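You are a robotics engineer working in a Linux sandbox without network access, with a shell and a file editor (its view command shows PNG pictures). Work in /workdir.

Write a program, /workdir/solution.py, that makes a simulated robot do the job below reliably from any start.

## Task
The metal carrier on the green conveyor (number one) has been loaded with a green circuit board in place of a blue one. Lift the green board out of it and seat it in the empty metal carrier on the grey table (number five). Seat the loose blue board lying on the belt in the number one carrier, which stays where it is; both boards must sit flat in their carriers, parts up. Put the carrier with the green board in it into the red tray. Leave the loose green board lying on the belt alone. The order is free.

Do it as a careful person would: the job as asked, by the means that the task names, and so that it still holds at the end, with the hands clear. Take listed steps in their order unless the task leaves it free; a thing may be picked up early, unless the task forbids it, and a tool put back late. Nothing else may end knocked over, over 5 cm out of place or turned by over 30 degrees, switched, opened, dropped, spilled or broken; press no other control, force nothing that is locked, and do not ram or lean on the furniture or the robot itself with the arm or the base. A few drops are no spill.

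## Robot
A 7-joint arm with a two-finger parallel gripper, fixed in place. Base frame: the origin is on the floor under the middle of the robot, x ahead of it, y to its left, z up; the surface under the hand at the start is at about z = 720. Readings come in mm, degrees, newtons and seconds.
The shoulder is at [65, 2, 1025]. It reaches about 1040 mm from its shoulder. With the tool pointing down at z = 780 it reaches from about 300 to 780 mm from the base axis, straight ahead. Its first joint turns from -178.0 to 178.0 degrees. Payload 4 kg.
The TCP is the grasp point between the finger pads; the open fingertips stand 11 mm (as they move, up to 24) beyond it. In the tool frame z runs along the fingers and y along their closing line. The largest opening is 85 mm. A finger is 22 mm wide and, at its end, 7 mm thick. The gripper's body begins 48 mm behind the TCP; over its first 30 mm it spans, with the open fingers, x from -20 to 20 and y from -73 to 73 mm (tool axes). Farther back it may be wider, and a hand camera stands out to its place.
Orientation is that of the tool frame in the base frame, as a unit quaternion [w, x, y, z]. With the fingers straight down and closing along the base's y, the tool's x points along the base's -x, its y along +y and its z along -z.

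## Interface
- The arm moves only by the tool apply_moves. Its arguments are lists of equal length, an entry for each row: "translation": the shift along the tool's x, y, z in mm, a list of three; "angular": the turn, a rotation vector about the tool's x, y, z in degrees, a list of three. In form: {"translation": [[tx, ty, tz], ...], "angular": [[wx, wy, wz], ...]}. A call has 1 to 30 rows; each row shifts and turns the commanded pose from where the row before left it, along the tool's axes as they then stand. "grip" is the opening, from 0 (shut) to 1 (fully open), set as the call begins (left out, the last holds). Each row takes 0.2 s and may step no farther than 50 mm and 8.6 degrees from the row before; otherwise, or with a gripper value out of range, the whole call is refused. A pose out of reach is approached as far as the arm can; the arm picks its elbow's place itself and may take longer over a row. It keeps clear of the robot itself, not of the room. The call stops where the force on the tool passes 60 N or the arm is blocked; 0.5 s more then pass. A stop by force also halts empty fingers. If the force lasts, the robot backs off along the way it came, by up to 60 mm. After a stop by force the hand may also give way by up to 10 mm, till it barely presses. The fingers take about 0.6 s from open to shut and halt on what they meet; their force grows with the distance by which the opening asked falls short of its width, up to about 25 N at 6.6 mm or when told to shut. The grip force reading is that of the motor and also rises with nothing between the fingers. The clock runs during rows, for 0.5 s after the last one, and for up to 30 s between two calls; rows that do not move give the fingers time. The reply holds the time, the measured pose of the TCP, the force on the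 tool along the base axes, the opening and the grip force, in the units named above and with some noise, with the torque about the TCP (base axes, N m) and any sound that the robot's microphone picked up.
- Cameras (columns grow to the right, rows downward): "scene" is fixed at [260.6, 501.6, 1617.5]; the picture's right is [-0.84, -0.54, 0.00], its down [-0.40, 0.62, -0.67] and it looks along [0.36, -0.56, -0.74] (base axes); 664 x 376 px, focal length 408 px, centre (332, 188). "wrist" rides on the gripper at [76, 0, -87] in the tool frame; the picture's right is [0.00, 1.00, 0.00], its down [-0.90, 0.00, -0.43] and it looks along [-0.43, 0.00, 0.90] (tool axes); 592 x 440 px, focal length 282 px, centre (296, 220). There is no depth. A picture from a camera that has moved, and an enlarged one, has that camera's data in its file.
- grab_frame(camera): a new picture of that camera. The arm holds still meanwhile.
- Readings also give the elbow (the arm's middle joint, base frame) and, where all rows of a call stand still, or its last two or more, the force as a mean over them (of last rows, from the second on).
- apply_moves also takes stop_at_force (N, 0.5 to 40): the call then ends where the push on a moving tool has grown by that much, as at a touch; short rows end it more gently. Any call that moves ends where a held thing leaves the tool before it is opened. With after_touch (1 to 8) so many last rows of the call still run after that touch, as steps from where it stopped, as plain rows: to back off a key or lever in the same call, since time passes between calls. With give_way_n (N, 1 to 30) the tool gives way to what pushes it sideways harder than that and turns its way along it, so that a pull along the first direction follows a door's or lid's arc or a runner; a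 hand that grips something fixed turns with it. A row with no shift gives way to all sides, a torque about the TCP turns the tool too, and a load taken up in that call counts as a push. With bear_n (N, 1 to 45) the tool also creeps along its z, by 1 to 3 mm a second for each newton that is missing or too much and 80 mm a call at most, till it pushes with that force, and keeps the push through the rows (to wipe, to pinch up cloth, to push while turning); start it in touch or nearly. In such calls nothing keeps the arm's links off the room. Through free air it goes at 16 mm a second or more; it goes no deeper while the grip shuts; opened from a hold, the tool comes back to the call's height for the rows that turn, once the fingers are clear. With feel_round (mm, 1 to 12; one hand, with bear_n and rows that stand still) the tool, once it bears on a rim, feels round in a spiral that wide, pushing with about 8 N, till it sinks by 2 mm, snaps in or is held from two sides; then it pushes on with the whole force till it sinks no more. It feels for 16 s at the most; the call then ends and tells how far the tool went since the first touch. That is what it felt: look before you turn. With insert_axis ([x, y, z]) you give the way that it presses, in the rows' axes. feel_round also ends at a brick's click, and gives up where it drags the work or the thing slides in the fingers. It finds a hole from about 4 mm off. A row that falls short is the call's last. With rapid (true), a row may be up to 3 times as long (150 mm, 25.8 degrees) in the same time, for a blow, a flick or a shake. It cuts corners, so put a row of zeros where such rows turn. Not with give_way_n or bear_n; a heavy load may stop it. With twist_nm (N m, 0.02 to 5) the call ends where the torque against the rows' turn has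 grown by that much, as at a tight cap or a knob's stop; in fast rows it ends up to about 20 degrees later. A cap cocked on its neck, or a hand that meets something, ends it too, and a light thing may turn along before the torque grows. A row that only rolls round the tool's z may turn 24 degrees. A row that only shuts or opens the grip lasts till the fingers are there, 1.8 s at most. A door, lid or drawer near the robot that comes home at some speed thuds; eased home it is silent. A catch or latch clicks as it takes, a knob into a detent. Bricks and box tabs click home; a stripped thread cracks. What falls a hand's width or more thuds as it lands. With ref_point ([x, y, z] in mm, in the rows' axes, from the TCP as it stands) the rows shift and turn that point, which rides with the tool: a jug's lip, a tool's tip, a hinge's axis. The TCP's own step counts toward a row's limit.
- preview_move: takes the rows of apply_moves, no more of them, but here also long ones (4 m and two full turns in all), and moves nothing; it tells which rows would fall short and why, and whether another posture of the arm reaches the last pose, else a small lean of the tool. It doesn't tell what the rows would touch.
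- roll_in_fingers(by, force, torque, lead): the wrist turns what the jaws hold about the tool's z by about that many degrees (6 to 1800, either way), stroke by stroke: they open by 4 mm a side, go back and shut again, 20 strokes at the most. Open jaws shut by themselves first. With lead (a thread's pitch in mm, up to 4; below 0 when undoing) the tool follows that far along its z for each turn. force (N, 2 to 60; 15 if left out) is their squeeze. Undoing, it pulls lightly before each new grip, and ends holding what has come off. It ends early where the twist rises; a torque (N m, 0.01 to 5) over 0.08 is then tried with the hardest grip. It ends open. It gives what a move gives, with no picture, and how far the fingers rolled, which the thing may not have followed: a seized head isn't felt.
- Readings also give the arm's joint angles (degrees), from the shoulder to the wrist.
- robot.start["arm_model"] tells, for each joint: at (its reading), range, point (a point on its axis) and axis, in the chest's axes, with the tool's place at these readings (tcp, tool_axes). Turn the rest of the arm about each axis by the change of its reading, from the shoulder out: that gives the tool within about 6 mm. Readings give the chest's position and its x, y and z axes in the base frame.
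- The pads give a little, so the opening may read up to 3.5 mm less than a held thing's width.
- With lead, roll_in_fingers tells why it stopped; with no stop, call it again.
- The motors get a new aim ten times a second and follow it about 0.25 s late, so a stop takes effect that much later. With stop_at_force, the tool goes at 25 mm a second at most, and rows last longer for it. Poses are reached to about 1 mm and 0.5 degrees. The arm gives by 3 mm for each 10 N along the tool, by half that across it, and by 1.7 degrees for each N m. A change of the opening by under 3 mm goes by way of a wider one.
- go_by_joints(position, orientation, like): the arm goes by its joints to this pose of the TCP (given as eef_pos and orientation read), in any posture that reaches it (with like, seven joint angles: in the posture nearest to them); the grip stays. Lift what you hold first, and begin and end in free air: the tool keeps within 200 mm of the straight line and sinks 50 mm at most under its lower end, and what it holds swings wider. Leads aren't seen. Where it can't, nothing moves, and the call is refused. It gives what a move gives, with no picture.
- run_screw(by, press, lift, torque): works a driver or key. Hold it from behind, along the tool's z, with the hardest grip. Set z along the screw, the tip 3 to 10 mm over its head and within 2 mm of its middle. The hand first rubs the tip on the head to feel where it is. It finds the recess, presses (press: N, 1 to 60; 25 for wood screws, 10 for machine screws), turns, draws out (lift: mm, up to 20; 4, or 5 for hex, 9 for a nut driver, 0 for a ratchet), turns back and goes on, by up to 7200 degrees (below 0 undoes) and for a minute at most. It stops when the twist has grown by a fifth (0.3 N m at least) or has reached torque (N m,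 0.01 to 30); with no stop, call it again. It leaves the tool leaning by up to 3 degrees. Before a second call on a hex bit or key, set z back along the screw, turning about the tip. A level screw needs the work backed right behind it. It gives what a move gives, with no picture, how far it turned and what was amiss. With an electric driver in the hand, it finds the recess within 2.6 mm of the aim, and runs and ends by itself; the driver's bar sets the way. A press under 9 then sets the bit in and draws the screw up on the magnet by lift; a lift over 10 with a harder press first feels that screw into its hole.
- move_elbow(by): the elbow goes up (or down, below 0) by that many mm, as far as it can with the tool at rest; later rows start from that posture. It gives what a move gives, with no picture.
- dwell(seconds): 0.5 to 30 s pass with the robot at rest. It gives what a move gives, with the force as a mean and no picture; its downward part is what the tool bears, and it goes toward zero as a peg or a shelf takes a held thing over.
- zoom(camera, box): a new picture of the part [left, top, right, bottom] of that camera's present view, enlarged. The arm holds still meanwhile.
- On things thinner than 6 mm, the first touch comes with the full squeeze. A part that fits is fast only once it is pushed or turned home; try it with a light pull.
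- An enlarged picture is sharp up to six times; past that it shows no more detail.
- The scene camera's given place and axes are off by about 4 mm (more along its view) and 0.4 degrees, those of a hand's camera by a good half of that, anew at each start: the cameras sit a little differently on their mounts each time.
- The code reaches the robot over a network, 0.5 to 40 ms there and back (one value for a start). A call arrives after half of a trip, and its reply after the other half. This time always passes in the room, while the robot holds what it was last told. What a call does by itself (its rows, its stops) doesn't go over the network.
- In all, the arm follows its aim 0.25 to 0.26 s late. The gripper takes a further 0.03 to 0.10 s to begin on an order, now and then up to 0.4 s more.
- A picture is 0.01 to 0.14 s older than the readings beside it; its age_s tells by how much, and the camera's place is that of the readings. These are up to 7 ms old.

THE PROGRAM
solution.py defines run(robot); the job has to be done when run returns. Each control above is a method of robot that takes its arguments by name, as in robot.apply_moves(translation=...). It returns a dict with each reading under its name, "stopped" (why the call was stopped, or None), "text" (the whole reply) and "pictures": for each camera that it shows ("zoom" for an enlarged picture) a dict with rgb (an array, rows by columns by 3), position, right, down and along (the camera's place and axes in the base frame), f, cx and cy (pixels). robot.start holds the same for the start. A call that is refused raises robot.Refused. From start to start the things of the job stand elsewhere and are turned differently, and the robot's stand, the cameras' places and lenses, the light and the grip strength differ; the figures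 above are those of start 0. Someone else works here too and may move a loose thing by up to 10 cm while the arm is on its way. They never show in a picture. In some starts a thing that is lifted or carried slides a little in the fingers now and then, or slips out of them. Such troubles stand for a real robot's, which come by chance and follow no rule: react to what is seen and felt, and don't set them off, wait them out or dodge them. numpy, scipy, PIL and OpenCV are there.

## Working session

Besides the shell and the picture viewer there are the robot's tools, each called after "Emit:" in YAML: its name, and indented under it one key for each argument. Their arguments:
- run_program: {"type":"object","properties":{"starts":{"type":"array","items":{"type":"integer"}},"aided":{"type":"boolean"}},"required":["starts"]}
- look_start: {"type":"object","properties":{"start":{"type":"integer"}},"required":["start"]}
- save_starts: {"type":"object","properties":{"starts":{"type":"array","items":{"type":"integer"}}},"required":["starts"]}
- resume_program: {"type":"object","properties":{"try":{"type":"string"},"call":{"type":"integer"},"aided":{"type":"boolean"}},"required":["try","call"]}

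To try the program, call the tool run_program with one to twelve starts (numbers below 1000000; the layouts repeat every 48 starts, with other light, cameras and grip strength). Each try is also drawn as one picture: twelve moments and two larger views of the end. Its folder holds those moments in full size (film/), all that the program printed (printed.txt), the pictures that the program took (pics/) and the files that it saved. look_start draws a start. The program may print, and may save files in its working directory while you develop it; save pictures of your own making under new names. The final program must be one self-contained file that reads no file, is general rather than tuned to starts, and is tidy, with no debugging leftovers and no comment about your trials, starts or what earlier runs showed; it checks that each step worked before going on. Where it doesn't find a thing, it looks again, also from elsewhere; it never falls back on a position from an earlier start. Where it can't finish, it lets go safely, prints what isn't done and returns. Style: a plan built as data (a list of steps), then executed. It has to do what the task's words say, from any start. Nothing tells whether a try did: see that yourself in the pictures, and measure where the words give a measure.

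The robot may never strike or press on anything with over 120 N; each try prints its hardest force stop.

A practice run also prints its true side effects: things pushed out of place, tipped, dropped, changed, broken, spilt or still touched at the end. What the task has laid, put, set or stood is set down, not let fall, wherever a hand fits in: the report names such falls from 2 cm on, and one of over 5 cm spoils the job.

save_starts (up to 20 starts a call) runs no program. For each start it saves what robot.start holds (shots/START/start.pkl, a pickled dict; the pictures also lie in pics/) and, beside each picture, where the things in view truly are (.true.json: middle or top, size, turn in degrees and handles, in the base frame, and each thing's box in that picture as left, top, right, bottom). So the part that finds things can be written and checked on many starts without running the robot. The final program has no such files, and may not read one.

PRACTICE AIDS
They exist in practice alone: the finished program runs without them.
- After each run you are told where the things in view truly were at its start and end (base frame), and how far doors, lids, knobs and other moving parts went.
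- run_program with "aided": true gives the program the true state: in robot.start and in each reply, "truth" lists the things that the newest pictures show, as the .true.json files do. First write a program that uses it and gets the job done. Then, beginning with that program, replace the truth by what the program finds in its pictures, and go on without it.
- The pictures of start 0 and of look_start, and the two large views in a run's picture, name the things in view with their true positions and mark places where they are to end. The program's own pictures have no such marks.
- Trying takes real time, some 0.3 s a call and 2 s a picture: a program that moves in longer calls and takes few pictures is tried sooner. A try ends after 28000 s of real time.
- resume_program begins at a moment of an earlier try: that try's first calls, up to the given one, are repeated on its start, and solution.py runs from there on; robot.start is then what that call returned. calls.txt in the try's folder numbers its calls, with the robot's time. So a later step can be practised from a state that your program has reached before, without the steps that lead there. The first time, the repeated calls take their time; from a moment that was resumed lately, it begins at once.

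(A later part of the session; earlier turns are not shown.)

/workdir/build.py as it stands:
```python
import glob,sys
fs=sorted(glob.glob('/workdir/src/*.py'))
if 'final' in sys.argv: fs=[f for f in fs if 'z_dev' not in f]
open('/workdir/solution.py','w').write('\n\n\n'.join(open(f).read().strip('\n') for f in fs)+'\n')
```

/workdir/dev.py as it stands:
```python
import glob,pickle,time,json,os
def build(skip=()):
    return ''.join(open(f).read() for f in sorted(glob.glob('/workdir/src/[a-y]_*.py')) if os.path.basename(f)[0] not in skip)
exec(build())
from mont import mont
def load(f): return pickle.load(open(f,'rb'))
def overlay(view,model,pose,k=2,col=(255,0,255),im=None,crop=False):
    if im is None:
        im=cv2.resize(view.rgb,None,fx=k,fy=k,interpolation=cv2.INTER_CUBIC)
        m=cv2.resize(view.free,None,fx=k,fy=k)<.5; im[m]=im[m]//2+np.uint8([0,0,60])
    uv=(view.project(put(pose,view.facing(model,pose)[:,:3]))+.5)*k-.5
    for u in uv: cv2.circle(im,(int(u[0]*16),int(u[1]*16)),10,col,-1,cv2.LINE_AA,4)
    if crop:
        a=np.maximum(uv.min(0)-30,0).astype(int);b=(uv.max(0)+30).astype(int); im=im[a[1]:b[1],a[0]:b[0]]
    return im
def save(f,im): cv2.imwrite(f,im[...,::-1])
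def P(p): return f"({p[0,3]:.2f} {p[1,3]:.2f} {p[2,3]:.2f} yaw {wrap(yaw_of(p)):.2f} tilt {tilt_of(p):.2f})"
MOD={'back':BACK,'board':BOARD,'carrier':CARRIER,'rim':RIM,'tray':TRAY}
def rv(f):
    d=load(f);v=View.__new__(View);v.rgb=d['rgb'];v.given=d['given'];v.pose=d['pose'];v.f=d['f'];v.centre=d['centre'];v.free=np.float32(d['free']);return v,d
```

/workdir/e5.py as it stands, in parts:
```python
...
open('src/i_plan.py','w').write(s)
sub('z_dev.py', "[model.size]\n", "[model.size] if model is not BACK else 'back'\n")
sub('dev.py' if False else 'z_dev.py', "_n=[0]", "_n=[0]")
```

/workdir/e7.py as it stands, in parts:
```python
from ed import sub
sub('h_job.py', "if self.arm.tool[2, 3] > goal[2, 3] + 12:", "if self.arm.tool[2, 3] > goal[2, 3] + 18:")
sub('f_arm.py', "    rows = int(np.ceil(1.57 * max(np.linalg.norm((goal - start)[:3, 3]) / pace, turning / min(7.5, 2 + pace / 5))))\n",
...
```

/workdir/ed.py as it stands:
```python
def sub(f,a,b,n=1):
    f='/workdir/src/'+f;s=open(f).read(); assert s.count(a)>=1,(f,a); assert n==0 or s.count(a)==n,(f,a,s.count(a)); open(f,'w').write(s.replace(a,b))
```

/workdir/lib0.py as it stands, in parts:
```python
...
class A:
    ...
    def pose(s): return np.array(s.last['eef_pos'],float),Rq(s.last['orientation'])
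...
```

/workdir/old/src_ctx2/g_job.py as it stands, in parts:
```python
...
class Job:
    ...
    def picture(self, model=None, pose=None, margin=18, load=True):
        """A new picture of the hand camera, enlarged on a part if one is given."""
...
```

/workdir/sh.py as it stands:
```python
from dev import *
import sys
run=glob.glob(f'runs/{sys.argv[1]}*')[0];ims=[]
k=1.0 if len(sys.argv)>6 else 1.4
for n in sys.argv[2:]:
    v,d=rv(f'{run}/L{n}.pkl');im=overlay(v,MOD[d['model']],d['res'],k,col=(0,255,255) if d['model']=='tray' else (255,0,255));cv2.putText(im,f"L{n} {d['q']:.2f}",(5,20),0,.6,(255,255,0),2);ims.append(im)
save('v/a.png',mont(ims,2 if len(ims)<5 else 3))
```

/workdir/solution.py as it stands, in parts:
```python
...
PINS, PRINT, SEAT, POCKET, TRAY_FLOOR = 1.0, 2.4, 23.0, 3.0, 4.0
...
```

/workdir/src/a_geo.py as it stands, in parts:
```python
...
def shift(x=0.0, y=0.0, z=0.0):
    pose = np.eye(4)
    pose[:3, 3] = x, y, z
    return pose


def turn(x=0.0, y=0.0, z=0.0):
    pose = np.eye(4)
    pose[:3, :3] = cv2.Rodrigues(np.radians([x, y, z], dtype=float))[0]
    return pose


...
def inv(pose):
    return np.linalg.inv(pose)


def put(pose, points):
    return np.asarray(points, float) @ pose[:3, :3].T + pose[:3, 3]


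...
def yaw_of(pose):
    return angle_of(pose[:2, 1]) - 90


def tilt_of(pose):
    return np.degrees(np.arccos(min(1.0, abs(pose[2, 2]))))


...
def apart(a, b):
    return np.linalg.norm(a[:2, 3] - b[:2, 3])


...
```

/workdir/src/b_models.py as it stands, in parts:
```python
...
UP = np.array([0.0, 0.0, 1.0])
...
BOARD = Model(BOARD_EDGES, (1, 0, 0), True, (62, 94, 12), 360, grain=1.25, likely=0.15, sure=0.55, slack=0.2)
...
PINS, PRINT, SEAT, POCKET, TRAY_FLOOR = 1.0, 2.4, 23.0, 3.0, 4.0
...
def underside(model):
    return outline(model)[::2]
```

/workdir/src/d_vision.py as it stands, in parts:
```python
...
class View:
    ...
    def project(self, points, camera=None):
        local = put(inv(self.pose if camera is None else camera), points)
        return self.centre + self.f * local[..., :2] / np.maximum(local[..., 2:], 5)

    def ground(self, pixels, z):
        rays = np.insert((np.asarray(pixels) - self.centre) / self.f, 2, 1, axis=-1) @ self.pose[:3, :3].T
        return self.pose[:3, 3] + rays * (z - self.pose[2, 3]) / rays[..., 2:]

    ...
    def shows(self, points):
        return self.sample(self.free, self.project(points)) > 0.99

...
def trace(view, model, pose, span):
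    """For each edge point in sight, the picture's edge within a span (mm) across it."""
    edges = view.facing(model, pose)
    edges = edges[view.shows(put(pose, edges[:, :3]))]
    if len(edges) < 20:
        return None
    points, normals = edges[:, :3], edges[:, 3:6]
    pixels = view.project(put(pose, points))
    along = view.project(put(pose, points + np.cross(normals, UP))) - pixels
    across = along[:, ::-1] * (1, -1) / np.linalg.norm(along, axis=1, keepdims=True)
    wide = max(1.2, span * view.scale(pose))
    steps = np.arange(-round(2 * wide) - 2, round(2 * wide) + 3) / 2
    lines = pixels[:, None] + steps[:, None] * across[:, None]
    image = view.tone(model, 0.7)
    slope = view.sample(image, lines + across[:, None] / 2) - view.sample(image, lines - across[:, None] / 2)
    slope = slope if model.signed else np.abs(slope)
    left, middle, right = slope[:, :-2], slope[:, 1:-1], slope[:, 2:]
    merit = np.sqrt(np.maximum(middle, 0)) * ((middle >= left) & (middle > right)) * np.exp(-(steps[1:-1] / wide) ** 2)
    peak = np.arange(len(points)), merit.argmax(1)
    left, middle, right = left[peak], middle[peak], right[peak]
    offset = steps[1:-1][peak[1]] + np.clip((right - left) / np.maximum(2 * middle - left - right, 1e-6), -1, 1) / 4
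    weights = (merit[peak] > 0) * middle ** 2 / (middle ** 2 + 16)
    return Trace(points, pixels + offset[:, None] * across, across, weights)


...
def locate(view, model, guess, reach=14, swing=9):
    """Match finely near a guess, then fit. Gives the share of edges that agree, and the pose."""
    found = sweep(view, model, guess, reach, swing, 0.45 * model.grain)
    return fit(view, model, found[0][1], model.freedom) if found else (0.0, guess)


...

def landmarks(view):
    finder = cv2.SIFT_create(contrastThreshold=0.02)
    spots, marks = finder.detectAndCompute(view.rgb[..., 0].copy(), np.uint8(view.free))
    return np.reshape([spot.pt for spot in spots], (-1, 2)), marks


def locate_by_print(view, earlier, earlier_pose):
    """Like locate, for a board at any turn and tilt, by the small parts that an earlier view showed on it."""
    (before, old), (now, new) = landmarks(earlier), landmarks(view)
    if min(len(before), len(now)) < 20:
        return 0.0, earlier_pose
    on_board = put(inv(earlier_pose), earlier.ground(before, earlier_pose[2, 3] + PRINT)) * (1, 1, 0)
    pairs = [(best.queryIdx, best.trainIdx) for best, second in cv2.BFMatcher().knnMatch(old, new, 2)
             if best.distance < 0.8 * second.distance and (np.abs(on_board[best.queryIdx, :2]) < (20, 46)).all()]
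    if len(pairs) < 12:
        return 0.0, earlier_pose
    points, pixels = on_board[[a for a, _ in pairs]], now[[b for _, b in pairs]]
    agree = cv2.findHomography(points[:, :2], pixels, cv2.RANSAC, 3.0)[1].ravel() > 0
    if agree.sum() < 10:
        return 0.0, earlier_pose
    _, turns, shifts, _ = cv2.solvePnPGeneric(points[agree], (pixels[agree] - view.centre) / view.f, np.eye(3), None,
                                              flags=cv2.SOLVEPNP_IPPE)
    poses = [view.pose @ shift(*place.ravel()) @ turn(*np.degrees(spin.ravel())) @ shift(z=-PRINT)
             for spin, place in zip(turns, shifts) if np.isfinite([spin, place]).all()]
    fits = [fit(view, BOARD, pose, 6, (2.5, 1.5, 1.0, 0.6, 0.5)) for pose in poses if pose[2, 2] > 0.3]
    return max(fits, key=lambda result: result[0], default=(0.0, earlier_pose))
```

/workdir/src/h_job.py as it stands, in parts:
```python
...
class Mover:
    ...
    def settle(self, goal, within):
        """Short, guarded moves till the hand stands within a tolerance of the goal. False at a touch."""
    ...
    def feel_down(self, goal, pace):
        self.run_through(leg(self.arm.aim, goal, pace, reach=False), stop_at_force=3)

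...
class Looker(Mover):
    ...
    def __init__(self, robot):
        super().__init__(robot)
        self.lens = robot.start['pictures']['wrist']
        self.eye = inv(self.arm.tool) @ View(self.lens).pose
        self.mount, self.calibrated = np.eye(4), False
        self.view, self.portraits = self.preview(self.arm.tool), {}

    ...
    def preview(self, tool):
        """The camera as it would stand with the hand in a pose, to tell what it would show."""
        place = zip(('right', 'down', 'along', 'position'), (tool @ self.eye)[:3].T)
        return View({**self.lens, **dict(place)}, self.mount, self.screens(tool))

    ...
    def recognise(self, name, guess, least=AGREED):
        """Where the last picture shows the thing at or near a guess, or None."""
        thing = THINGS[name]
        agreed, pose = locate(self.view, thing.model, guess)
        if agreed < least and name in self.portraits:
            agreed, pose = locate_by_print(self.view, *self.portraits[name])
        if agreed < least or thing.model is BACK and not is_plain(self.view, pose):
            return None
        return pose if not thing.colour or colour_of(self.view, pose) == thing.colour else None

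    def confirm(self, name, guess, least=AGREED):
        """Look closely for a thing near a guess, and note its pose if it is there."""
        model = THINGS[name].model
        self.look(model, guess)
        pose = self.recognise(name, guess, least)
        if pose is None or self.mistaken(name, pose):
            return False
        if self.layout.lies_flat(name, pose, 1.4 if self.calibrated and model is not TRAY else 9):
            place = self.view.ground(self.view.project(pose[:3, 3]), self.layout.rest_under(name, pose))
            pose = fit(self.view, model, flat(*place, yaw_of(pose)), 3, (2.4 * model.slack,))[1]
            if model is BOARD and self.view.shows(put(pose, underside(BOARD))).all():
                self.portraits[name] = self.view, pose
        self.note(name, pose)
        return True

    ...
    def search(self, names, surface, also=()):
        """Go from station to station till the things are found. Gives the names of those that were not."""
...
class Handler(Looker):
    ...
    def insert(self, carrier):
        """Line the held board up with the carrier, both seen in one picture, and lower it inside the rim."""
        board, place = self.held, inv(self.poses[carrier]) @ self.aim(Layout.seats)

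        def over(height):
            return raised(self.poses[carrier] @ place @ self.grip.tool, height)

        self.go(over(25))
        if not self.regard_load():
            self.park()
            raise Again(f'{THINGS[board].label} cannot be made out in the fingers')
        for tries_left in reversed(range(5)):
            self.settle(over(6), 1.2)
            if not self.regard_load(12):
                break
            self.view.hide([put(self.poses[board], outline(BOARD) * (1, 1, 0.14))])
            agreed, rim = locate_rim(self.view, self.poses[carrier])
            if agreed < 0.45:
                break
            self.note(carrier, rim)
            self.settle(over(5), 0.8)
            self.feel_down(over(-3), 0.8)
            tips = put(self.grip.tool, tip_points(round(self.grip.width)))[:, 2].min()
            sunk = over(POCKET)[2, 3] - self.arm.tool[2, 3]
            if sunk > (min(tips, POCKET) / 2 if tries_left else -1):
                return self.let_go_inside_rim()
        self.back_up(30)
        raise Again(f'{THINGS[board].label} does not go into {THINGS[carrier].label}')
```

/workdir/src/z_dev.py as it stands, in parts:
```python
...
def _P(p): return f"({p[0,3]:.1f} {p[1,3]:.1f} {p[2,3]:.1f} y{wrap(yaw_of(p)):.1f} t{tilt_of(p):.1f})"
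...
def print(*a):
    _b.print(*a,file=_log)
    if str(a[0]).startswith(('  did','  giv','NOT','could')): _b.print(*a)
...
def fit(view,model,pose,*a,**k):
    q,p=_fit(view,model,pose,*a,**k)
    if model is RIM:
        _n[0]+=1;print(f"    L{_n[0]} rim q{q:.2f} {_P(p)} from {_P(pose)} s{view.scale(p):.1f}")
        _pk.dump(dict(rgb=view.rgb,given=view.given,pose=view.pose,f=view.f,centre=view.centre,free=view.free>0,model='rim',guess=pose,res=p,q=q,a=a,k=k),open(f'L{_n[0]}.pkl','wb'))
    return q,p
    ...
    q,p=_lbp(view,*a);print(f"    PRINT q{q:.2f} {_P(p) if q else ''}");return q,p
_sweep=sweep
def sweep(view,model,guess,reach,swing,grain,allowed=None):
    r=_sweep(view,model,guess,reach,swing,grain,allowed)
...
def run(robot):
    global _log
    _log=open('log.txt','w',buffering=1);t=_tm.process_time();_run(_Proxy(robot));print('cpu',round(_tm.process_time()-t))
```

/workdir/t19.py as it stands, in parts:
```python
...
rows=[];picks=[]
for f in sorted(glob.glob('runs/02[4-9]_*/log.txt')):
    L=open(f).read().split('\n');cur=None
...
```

View /workdir/v/a.png

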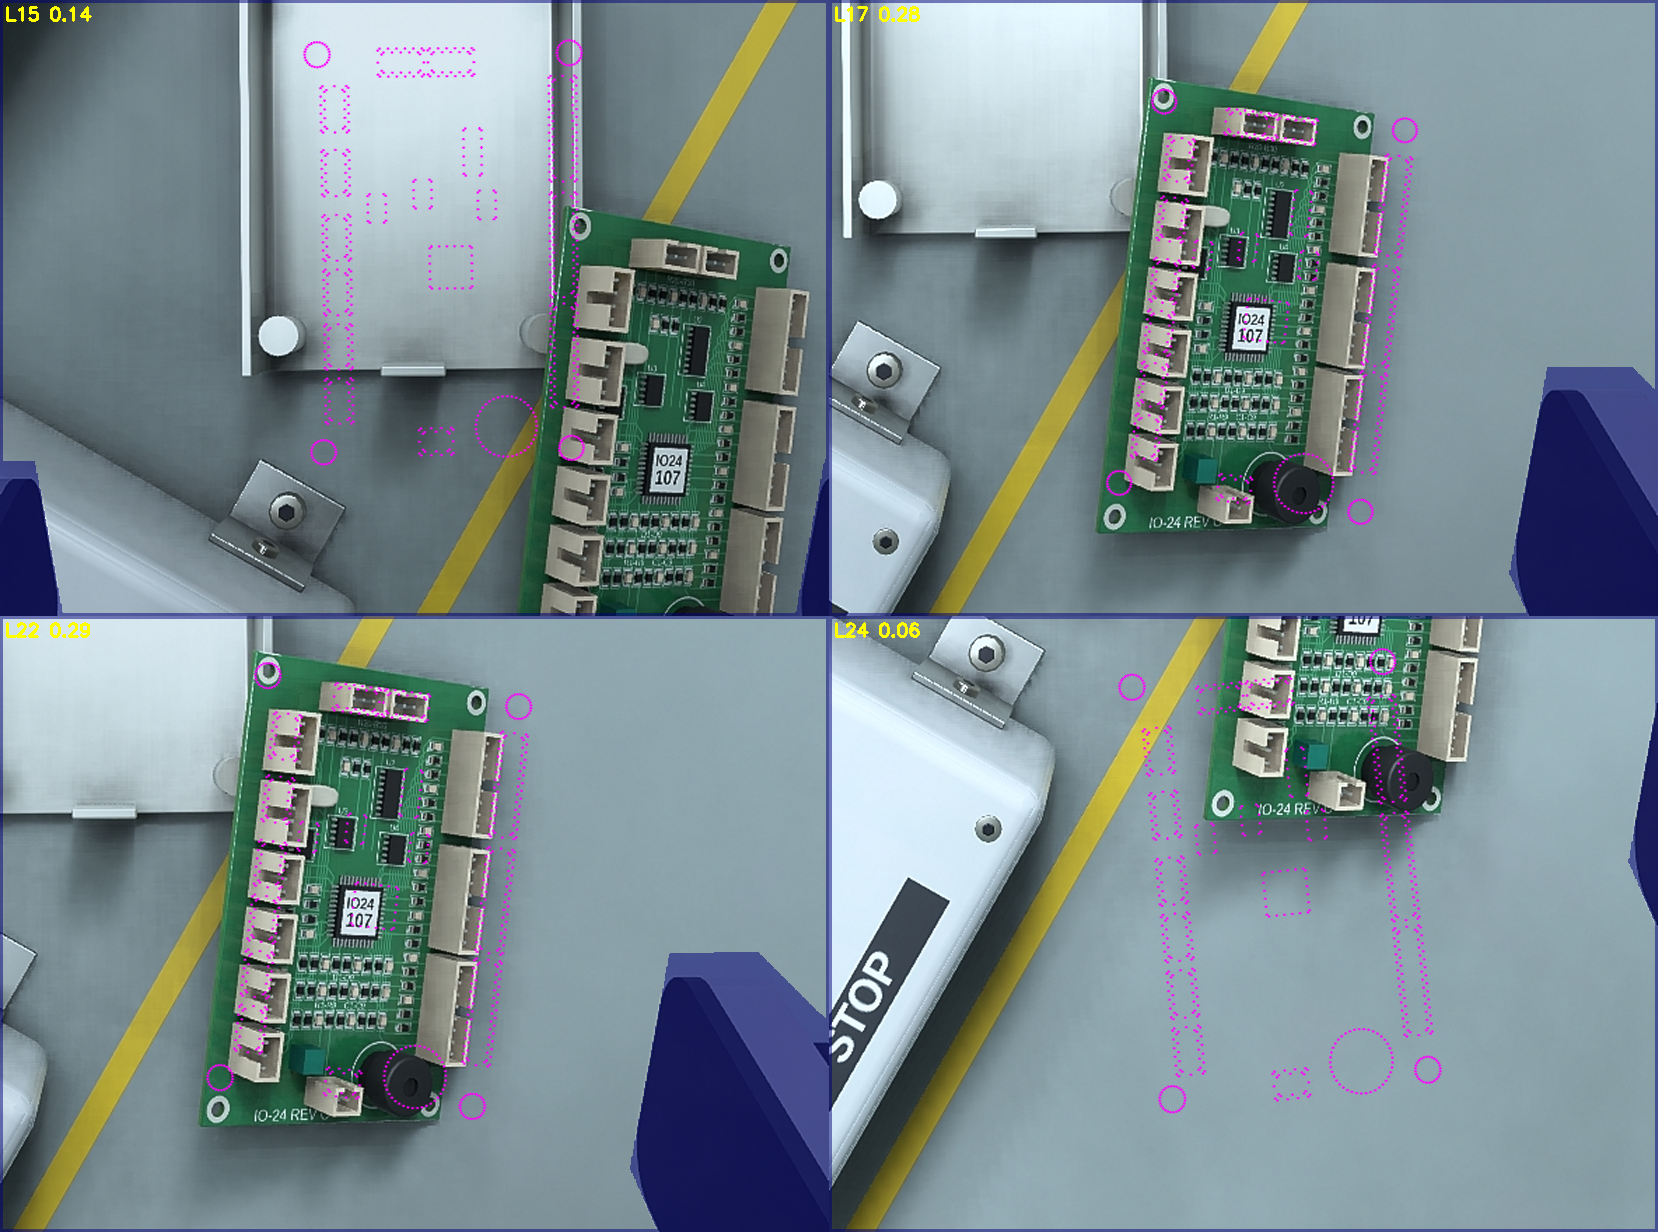

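```bash
cd /workdir && grep -c PRINT /tmp/l104.txt; grep "PRINT" /tmp/l104.txt | sort | uniq -c | sort -rn | head -3; grep -n "^L[0-9]* board q0.[6-9]" /tmp/l104.txt | head; python3 sh.py 032_start104 13 3
```

```text
50
     49 PRINT q0.00 
      1 PRINT q0.29 (516.5 16.0 902.8 y-45.5 t55.4)
14:L3 board q0.81 (853.2 -232.8 867.5 y-90.0 t0.2) from (852.9 -233.0 873.0 y-90.0 t0.0) s3.2
18:L4 board q0.67 (832.4 -559.9 846.2 y-82.0 t0.2) from (833.1 -555.4 851.0 y-81.8 t0.0) s3.1
22:L5 board q0.87 (831.6 88.2 845.5 y153.7 t0.2) from (831.2 87.9 851.0 y155.5 t0.0) s3.2
25:L6 board q0.88 (854.5 -232.1 867.8 y-90.0 t0.3) from (852.1 -234.1 873.0 y-89.9 t0.0) s2.8
27:L7 board q0.87 (853.1 -232.9 867.3 y-90.0 t0.3) from (852.1 -234.1 873.0 y-89.9 t0.0) s2.8
29:L8 board q0.86 (852.2 -232.6 866.9 y-90.0 t0.1) from (852.1 -234.1 873.0 y-89.9 t0.0) s2.9
62:L13 board q0.86 (852.8 -231.2 872.6 y-90.0 t0.1) from (853.0 -231.0 873.0 y-90.0 t0.0) s3.2
299:L45 board q0.87 (830.8 89.9 851.3 y153.7 t0.2) from (831.0 87.3 851.0 y153.6 t0.0) s4.3
310:L46 board q0.69 (849.8 89.7 896.5 y135.4 t0.3) from (850.5 90.1 895.7 y135.4 t0.1) s4.3
318:L47 board q0.89 (851.8 89.1 850.9 y135.3 t0.0) from (851.3 88.7 851.0 y135.4 t0.0) s4.3
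```

View /workdir/v/a.png

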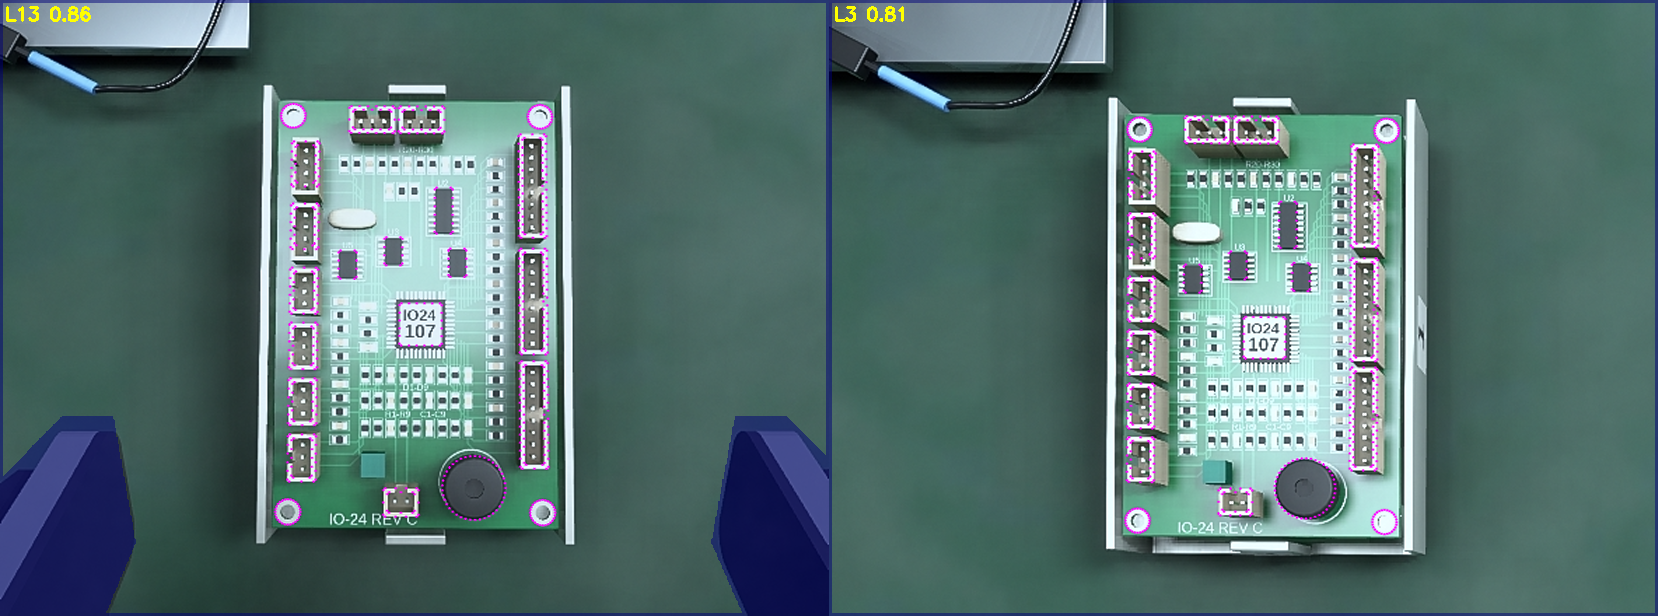

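```bash
cd /workdir && python3 - <<'E'
from ed import sub
s=open('src/d_vision.py').read()
a=s.index('def landmarks(view):');b=s.index("    agree = cv2.findHomography")
s=s[:a]+'''def locate_leaning(view, guess):
    """Like locate, for a board that leans on something, near where a level board half fits the picture."""
    risen = shift(*view.ground(view.project(put(guess, 6 * UP)), guess[2, 3] + 18)) @ turn(z=yaw_of(guess))
    leans = (-26, 0), (26, 0), (-13, 0), (13, 0), (0, -17), (0, 17)
    return max((locate(view, BOARD, risen @ turn(pitch, roll) @ shift(z=-6)) for roll, pitch in leans),
               key=lambda result: result[0])


def landmarks(view):
    finder = cv2.SIFT_create(contrastThreshold=0.02)
    spots, marks = finder.detectAndCompute(view.rgb[..., 0].copy(), np.uint8(view.free))
    return np.reshape([spot.pt for spot in spots], (-1, 2)), marks


def print_of(view, pose):
    """The small parts that a view shows on a level board: their places on it, and their looks."""
    pixels, marks = landmarks(view)
    places = put(inv(pose), view.ground(pixels, pose[2, 3] + PRINT)) * (1, 1, 0)
    return [(places[index], marks[index]) for index in np.flatnonzero((np.abs(places[:, :2]) < (20, 46)).all(1))]


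def locate_by_print(view, known):
    """Like locate, for a board at any turn and tilt, by the small parts that earlier views showed on boards."""
    (now, new), nothing = landmarks(view), (0.0, shift())
    if min(len(known), len(now)) < 20:
        return nothing
    places, old = map(np.array, zip(*known))
    pairs = [(best.queryIdx, best.trainIdx) for best, second in cv2.BFMatcher().knnMatch(old, new, 2)
             if best.distance < 0.8 * second.distance]
    if len(pairs) < 12:
        return nothing
    points, pixels = places[[a for a, _ in pairs]], now[[b for _, b in pairs]]
'''+s[b:]
s=s.replace('''        return 0.0, earlier_pose
''','''        return nothing
''').replace('default=(0.0, earlier_pose)','default=nothing')
open('src/d_vision.py','w').write(s)
E
cat > t20.py <<'E'
from dev import *
import re,sys
from multiprocessing import Pool
def one(run):
    L=open(run+'/log.txt').read().split('\n');known=[];out=[];last=None
    for i,l in enumerate(L):
        m=re.search(r'L(\d+) board q([\d.]+)',l)
        if not m: continue
        v,d=rv(f'{run}/L{m[1]}.pkl')
        if d['q']>.55:
            if tilt_of(d['res'])<1 and v.shows(put(d['res'],underside(BOARD))).all() and 'INHAND' not in L[i+1]: known+=print_of(v,d['res'])
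            continue
        mm=re.search(r'PRINT q([\d.]+)',L[i+1])
        if not mm: continue
        t=time.time();q,p=locate_by_print(v,known);t1=time.time()
        q2,p2=locate_leaning(v,d['res']) if d['q']>.13 else (0,p)
        out.append((run[5:],m[1],round(d['q'],2),float(mm[1]),round(q,2),round(tilt_of(p)),round(q2,2),round(tilt_of(p2)),len(known),round(t1-t,1),round(time.time()-t1,1),round(apart(p,d['res']))))
    return out
R=sum(Pool(4).map(one,sorted(glob.glob('runs/02[0-9]_*')+glob.glob('runs/032*')),1),[])
pickle.dump(R,open('/tmp/t20.pkl','wb'))
print(len(R),'old',sum(r[3]>.55 for r in R),'new',sum(r[4]>.55 for r in R),'lean',sum(r[6]>.55 for r in R))
for r in R:
    if (r[3]>.55)!=(r[4]>.55) or max(r[5]*(r[4]>.55),r[7]*(r[6]>.55))>8: print(*r)
E
OMP_NUM_THREADS=1 timeout 570 python3 t20.py
```

```text
multiprocessing.pool.RemoteTraceback: 
"""
Traceback (most recent call last):
  File "/workdir/t20.py", line 15, in one
    t=time.time();q,p=locate_by_print(v,known);t1=time.time()
                      ~~~~~~~~~~~~~~~^^^^^^^^^
  File "<string>", line 475, in locate_by_print
  File "<string>", line 410, in fit
  File "<string>", line 376, in trace
  File "<string>", line 325, in shows
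  File "<string>", line 321, in sample
ValueError: cannot reshape array of size 0 into shape (0,newaxis,2)
"""

The above exception was the direct cause of the following exception:

Traceback (most recent call last):
  File "/workdir/t20.py", line 19, in <module>
    R=sum(Pool(4).map(one,sorted(glob.glob('runs/02[0-9]_*')+glob.glob('runs/032*')),1),[])
          ~~~~~~~~~~~^^^^^^^^^^^^^^^^^^^^^^^^^^^^^^^^^^^^^^^^^^^^^^^^^^^^^^^^^^^^^^^^^^
ValueError: cannot reshape array of size 0 into shape (0,newaxis,2)
```

```bash
cd /workdir && python3 - <<'E'
from ed import sub
sub('d_vision.py','''    edges = edges[view.shows(put(pose, edges[:, :3]))]
    if len(edges) < 20:''','''    if len(edges):
        edges = edges[view.shows(put(pose, edges[:, :3]))]
    if len(edges) < 20:''')
E
OMP_NUM_THREADS=1 timeout 570 python3 t20.py
```

```text
296 old 88 new 116 lean 8
020_start48 34 0.28 0.72 0.0 0 0.28 16 5311 0.5 3.2 497
024_start86 33 0.16 0.81 0.81 17 0.81 17 2401 0.8 2.6 12
025_start51 34 0.05 0.0 0.69 0 0 0 8694 0.7 0.0 103
025_start51 39 0.02 0.54 0.62 0 0 0 11561 1.5 0.0 63
025_start51 40 0.05 0.21 0.66 0 0 0 11561 1.5 0.0 61
025_start51 42 0.07 0.48 0.57 0 0 0 11561 1.1 0.0 103
025_start51 46 0.05 0.0 0.71 0 0 0 11561 1.0 0.0 102
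025_start51 51 0.03 0.22 0.61 0 0 0 14469 1.1 0.0 61
025_start51 57 0.04 0.24 0.61 0 0 0 14469 1.0 0.0 120
025_start51 58 0.05 0.0 0.69 0 0 0 14469 0.7 0.0 102
025_start51 65 0.12 0.27 0.64 0 0 0 17359 1.3 0.0 87
025_start51 66 0.07 0.0 0.58 0 0 0 17359 1.2 0.0 103
025_start51 69 0.04 0.23 0.63 0 0 0 17359 1.6 0.0 119
025_start51 70 0.05 0.0 0.69 0 0 0 17359 1.1 0.0 103
025_start51 75 0.02 0.38 0.62 0 0 0 20268 1.3 0.0 63
025_start51 76 0.05 0.31 0.64 0 0 0 20268 2.1 0.0 61
025_start51 77 0.09 0.24 0.64 0 0 0 20268 1.8 0.0 63
025_start51 82 0.05 0.0 0.69 0 0 0 20268 0.8 0.0 102
025_start51 93 0.05 0.5 0.62 0 0 0 23212 1.1 0.0 115
025_start51 94 0.05 0.0 0.71 0 0 0 23212 0.9 0.0 102
026_start55 15 0.21 0.78 0.78 24 0.28 18 5118 0.9 2.5 15
026_start55 17 0.32 0.79 0.79 25 0.79 25 5118 0.9 2.8 3
027_start72 42 0.1 0.23 0.8 0 0 0 5843 0.3 0.0 65
027_start79 17 0.2 0.79 0.79 23 0.24 17 4192 0.8 2.5 24
029_start101 42 0.2 0.64 0.64 26 0.26 27 11649 0.9 2.2 8
029_start101 45 0.18 0.64 0.63 24 0.23 27 11649 1.2 2.2 12
029_start83 31 0.12 0.0 0.56 30 0 30 10981 0.7 0.0 17
029_start83 32 0.04 0.55 0.56 30 0 30 10981 0.9 0.0 88
032_start104 17 0.28 0.0 0.0 0 0.79 30 3328 0.2 2.4 413
032_start104 18 0.12 0.0 0.77 30 0 30 3328 0.7 0.0 53
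032_start104 19 0.09 0.0 0.84 30 0 30 3328 0.5 0.0 58
032_start104 22 0.29 0.0 0.8 30 0.63 30 3328 0.5 2.4 7
032_start104 24 0.06 0.0 0.77 30 0 30 3328 0.6 0.0 63
032_start104 35 0.25 0.0 0.0 0 0.75 30 3328 0.3 2.0 419
032_start104 42 0.26 0.0 0.8 30 0.56 30 3328 0.4 1.1 3
032_start104 49 0.07 0.0 0.73 30 0 30 4961 0.3 0.0 73
032_start104 73 0.23 0.0 0.0 0 0.77 30 5973 0.1 1.1 417
032_start104 79 0.2 0.0 0.81 30 0.8 30 5973 0.3 1.2 8
032_start111 26 0.17 0.0 0.76 0 0.18 17 7160 0.7 2.8 84
032_start114 31 0.12 0.78 0.79 16 0 16 5383 0.4 0.0 7
```

```bash
cd /workdir && sed -n '/^def colour_of/,/^def /p' src/e_marks.py; cat > t21.py <<'E'
from dev import *
import re,sys
from multiprocessing import Pool
def solve(view,points,pixels,iters,method=cv2.RANSAC):
    if len(points)<12: return 0
    H,ok=cv2.findHomography(points[:, :2], pixels, method, 3.0,maxIters=iters)
    if H is None: return 0
    agree=ok.ravel()>0
    if agree.sum()<10: return 0
    _, turns, shifts, _ = cv2.solvePnPGeneric(points[agree], (pixels[agree] - view.centre) / view.f, np.eye(3), None,flags=cv2.SOLVEPNP_IPPE)
    poses = [view.pose @ shift(*place.ravel()) @ turn(*np.degrees(spin.ravel())) @ shift(z=-PRINT) for spin, place in zip(turns, shifts) if np.isfinite([spin, place]).all()]
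    return max([fit(view, BOARD, pose, 6, (2.5, 1.5, 1.0, 0.6, 0.5))[0] for pose in poses if pose[2, 2] > 0.3],default=0)
def one(run):
    L=open(run+'/log.txt').read().split('\n');known=[];out=[]
    if not any('PRINT' in l for l in L): return []
    for i,l in enumerate(L):
        m=re.search(r'L(\d+) board q([\d.]+)',l)
        if not m: continue
        v,d=rv(f'{run}/L{m[1]}.pkl')
        if d['q']>.55:
            if tilt_of(d['res'])<1 and v.shows(put(d['res'],underside(BOARD))).all() and 'INHAND' not in L[i+1]: known+=print_of(v,d['res'])
            continue
        mm=re.search(r'PRINT q([\d.]+)',L[i+1])
        if not mm: continue
        now,new=landmarks(v)
        if len(now)<20: continue
        places,old=map(np.array,zip(*known))
        M=sorted([(b.distance/max(s.distance,1e-6),b.distance,b.queryIdx,b.trainIdx) for b,s in cv2.BFMatcher().knnMatch(old,new,2) if b.distance<.8*s.distance])
        def arr(M): return places[[m[2] for m in M]],now[[m[3] for m in M]]
        U=list({m[3]:m for m in sorted(M,key=lambda m:-m[1])}.values())
        r=[];T=[]
        for X,it,me in (M,2000,cv2.RANSAC),(M,40000,cv2.RANSAC),(U,2000,cv2.RANSAC),(U,40000,cv2.RANSAC),(M,40000,cv2.USAC_PROSAC):
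            t=time.time();r.append(solve(v,*arr(X),it,me));T.append(time.time()-t)
        out.append((run[5:],m[1],r,T))
    return out
R=sum(Pool(4).map(one,sorted(glob.glob('runs/02[0-9]_*')+glob.glob('runs/032*')),1),[])
A=np.array([r[2] for r in R])>.55;print(len(R),A.sum(0),A.any(1).sum(),np.max([r[3] for r in R],0).round(1))
for r,a in zip(R,A):
    if a.any() and not a[[1,3]].all(): print(r[0],r[1],np.round(r[2],2))
E
OMP_NUM_THREADS=1 timeout 570 python3 t21.py
```

```text
def colour_of(view, board):
    """'blue' or 'green', by the most vivid spots of a board, which keep their colour where a glare whitens the rest."""
    spots = put(board, cuboid(np.linspace(-27, 27, 37), np.linspace(-43, 43, 58), [5]))
    rgb = view.sample(np.float32(view.rgb), view.project(spots))[view.shows(spots)]
    if not len(rgb):
        return None
    red, green, blue = rgb.T / (rgb.max(1) + 60)
    blueness, greenness = np.percentile([blue - np.maximum(red, green), green - np.maximum(red, blue)], 97, axis=1)
    return 'blue' if blueness > greenness else 'green'


def is_plain(view, board):
244 [118 118 129 133  62] 135 [0.7 1.  0.7 1.2 0.7]
020_start48 34 [0.   0.   0.72 0.72 0.54]
020_start86 45 [0.78 0.78 0.   0.   0.  ]
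025_start51 31 [0.   0.   0.71 0.71 0.  ]
025_start51 43 [0.   0.   0.69 0.69 0.  ]
025_start51 55 [0.  0.  0.7 0.7 0. ]
025_start51 67 [0.  0.  0.7 0.7 0. ]
025_start51 79 [0.   0.   0.69 0.69 0.  ]
025_start51 90 [0.55 0.55 0.55 0.55 0.55]
025_start51 91 [0.   0.   0.72 0.72 0.  ]
028_start71 26 [0.  0.  0.8 0.8 0. ]
029_start101 44 [0.19 0.22 0.65 0.65 0.  ]
029_start83 29 [0.55 0.55 0.55 0.55 0.  ]
032_start104 17 [0.  0.  0.8 0.8 0. ]
032_start104 21 [0.   0.   0.   0.78 0.  ]
032_start104 50 [0.   0.   0.74 0.74 0.  ]
032_start104 52 [0.   0.   0.82 0.82 0.  ]
032_start104 53 [0.52 0.52 0.83 0.83 0.  ]
032_start104 73 [0.   0.   0.   0.76 0.  ]
032_start104 79 [0.48 0.48 0.81 0.81 0.  ]
```

```bash
cd /workdir && python3 - <<'E'
from ed import sub
sub('d_vision.py','''    pairs = [(best.queryIdx, best.trainIdx) for best, second in cv2.BFMatcher().knnMatch(old, new, 2)
             if best.distance < 0.8 * second.distance]
    if len(pairs) < 12:
        return nothing
    points, pixels = places[[a for a, _ in pairs]], now[[b for _, b in pairs]]
    agree = cv2.findHomography(points[:, :2], pixels, cv2.RANSAC, 3.0)[1].ravel() > 0
''','''    matches = [best for best, second in cv2.BFMatcher().knnMatch(old, new, 2) if best.distance < 0.8 * second.distance]
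    pairs = {match.trainIdx: match.queryIdx for match in sorted(matches, key=lambda match: -match.distance)}
    if len(pairs) < 12:
        return nothing
    points, pixels = places[list(pairs.values())], now[list(pairs)]
    agree = cv2.findHomography(points[:, :2], pixels, cv2.RANSAC, 3.0, maxIters=40000)[1].ravel() > 0
''')
sub('h_job.py','self.view, self.portraits = self.preview(self.arm.tool), {}','self.view, self.prints = self.preview(self.arm.tool), []')
sub('h_job.py','''        if agreed < least and name in self.portraits:
            agreed, pose = locate_by_print(self.view, *self.portraits[name])
''','''        if agreed < least and thing.model is BOARD:
            nearly = pose if agreed > BOARD.likely and not self.held else None
            agreed, pose = locate_by_print(self.view, self.prints)
            if agreed < least and nearly is not None:
                agreed, pose = locate_leaning(self.view, nearly)
''')
sub('h_job.py','self.portraits[name] = self.view, pose','self.prints += print_of(self.view, pose)')
sub('h_job.py','''            self.settle(over(5), 0.8)
            self.feel_down(over(-3), 0.8)
''','''            if self.arm.tool[2, 3] > over(POCKET / 2)[2, 3]:
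                self.settle(over(5), 0.8)
                self.feel_down(over(-3), 0.8)
''')
sub('z_dev.py','''_sweep=sweep
''','''_ll=locate_leaning
def locate_leaning(view,g):
    global locate
    l,locate=locate,_locate
    q,p=_ll(view,g);locate=l;print(f"    LEAN q{q:.2f} {_P(p)}");return q,p
_sweep=sweep
''')
E
python3 build.py; grep -n portrait solution.py; awk 'length>120' src/[a-y]*.py
```

```text
(no output)
```

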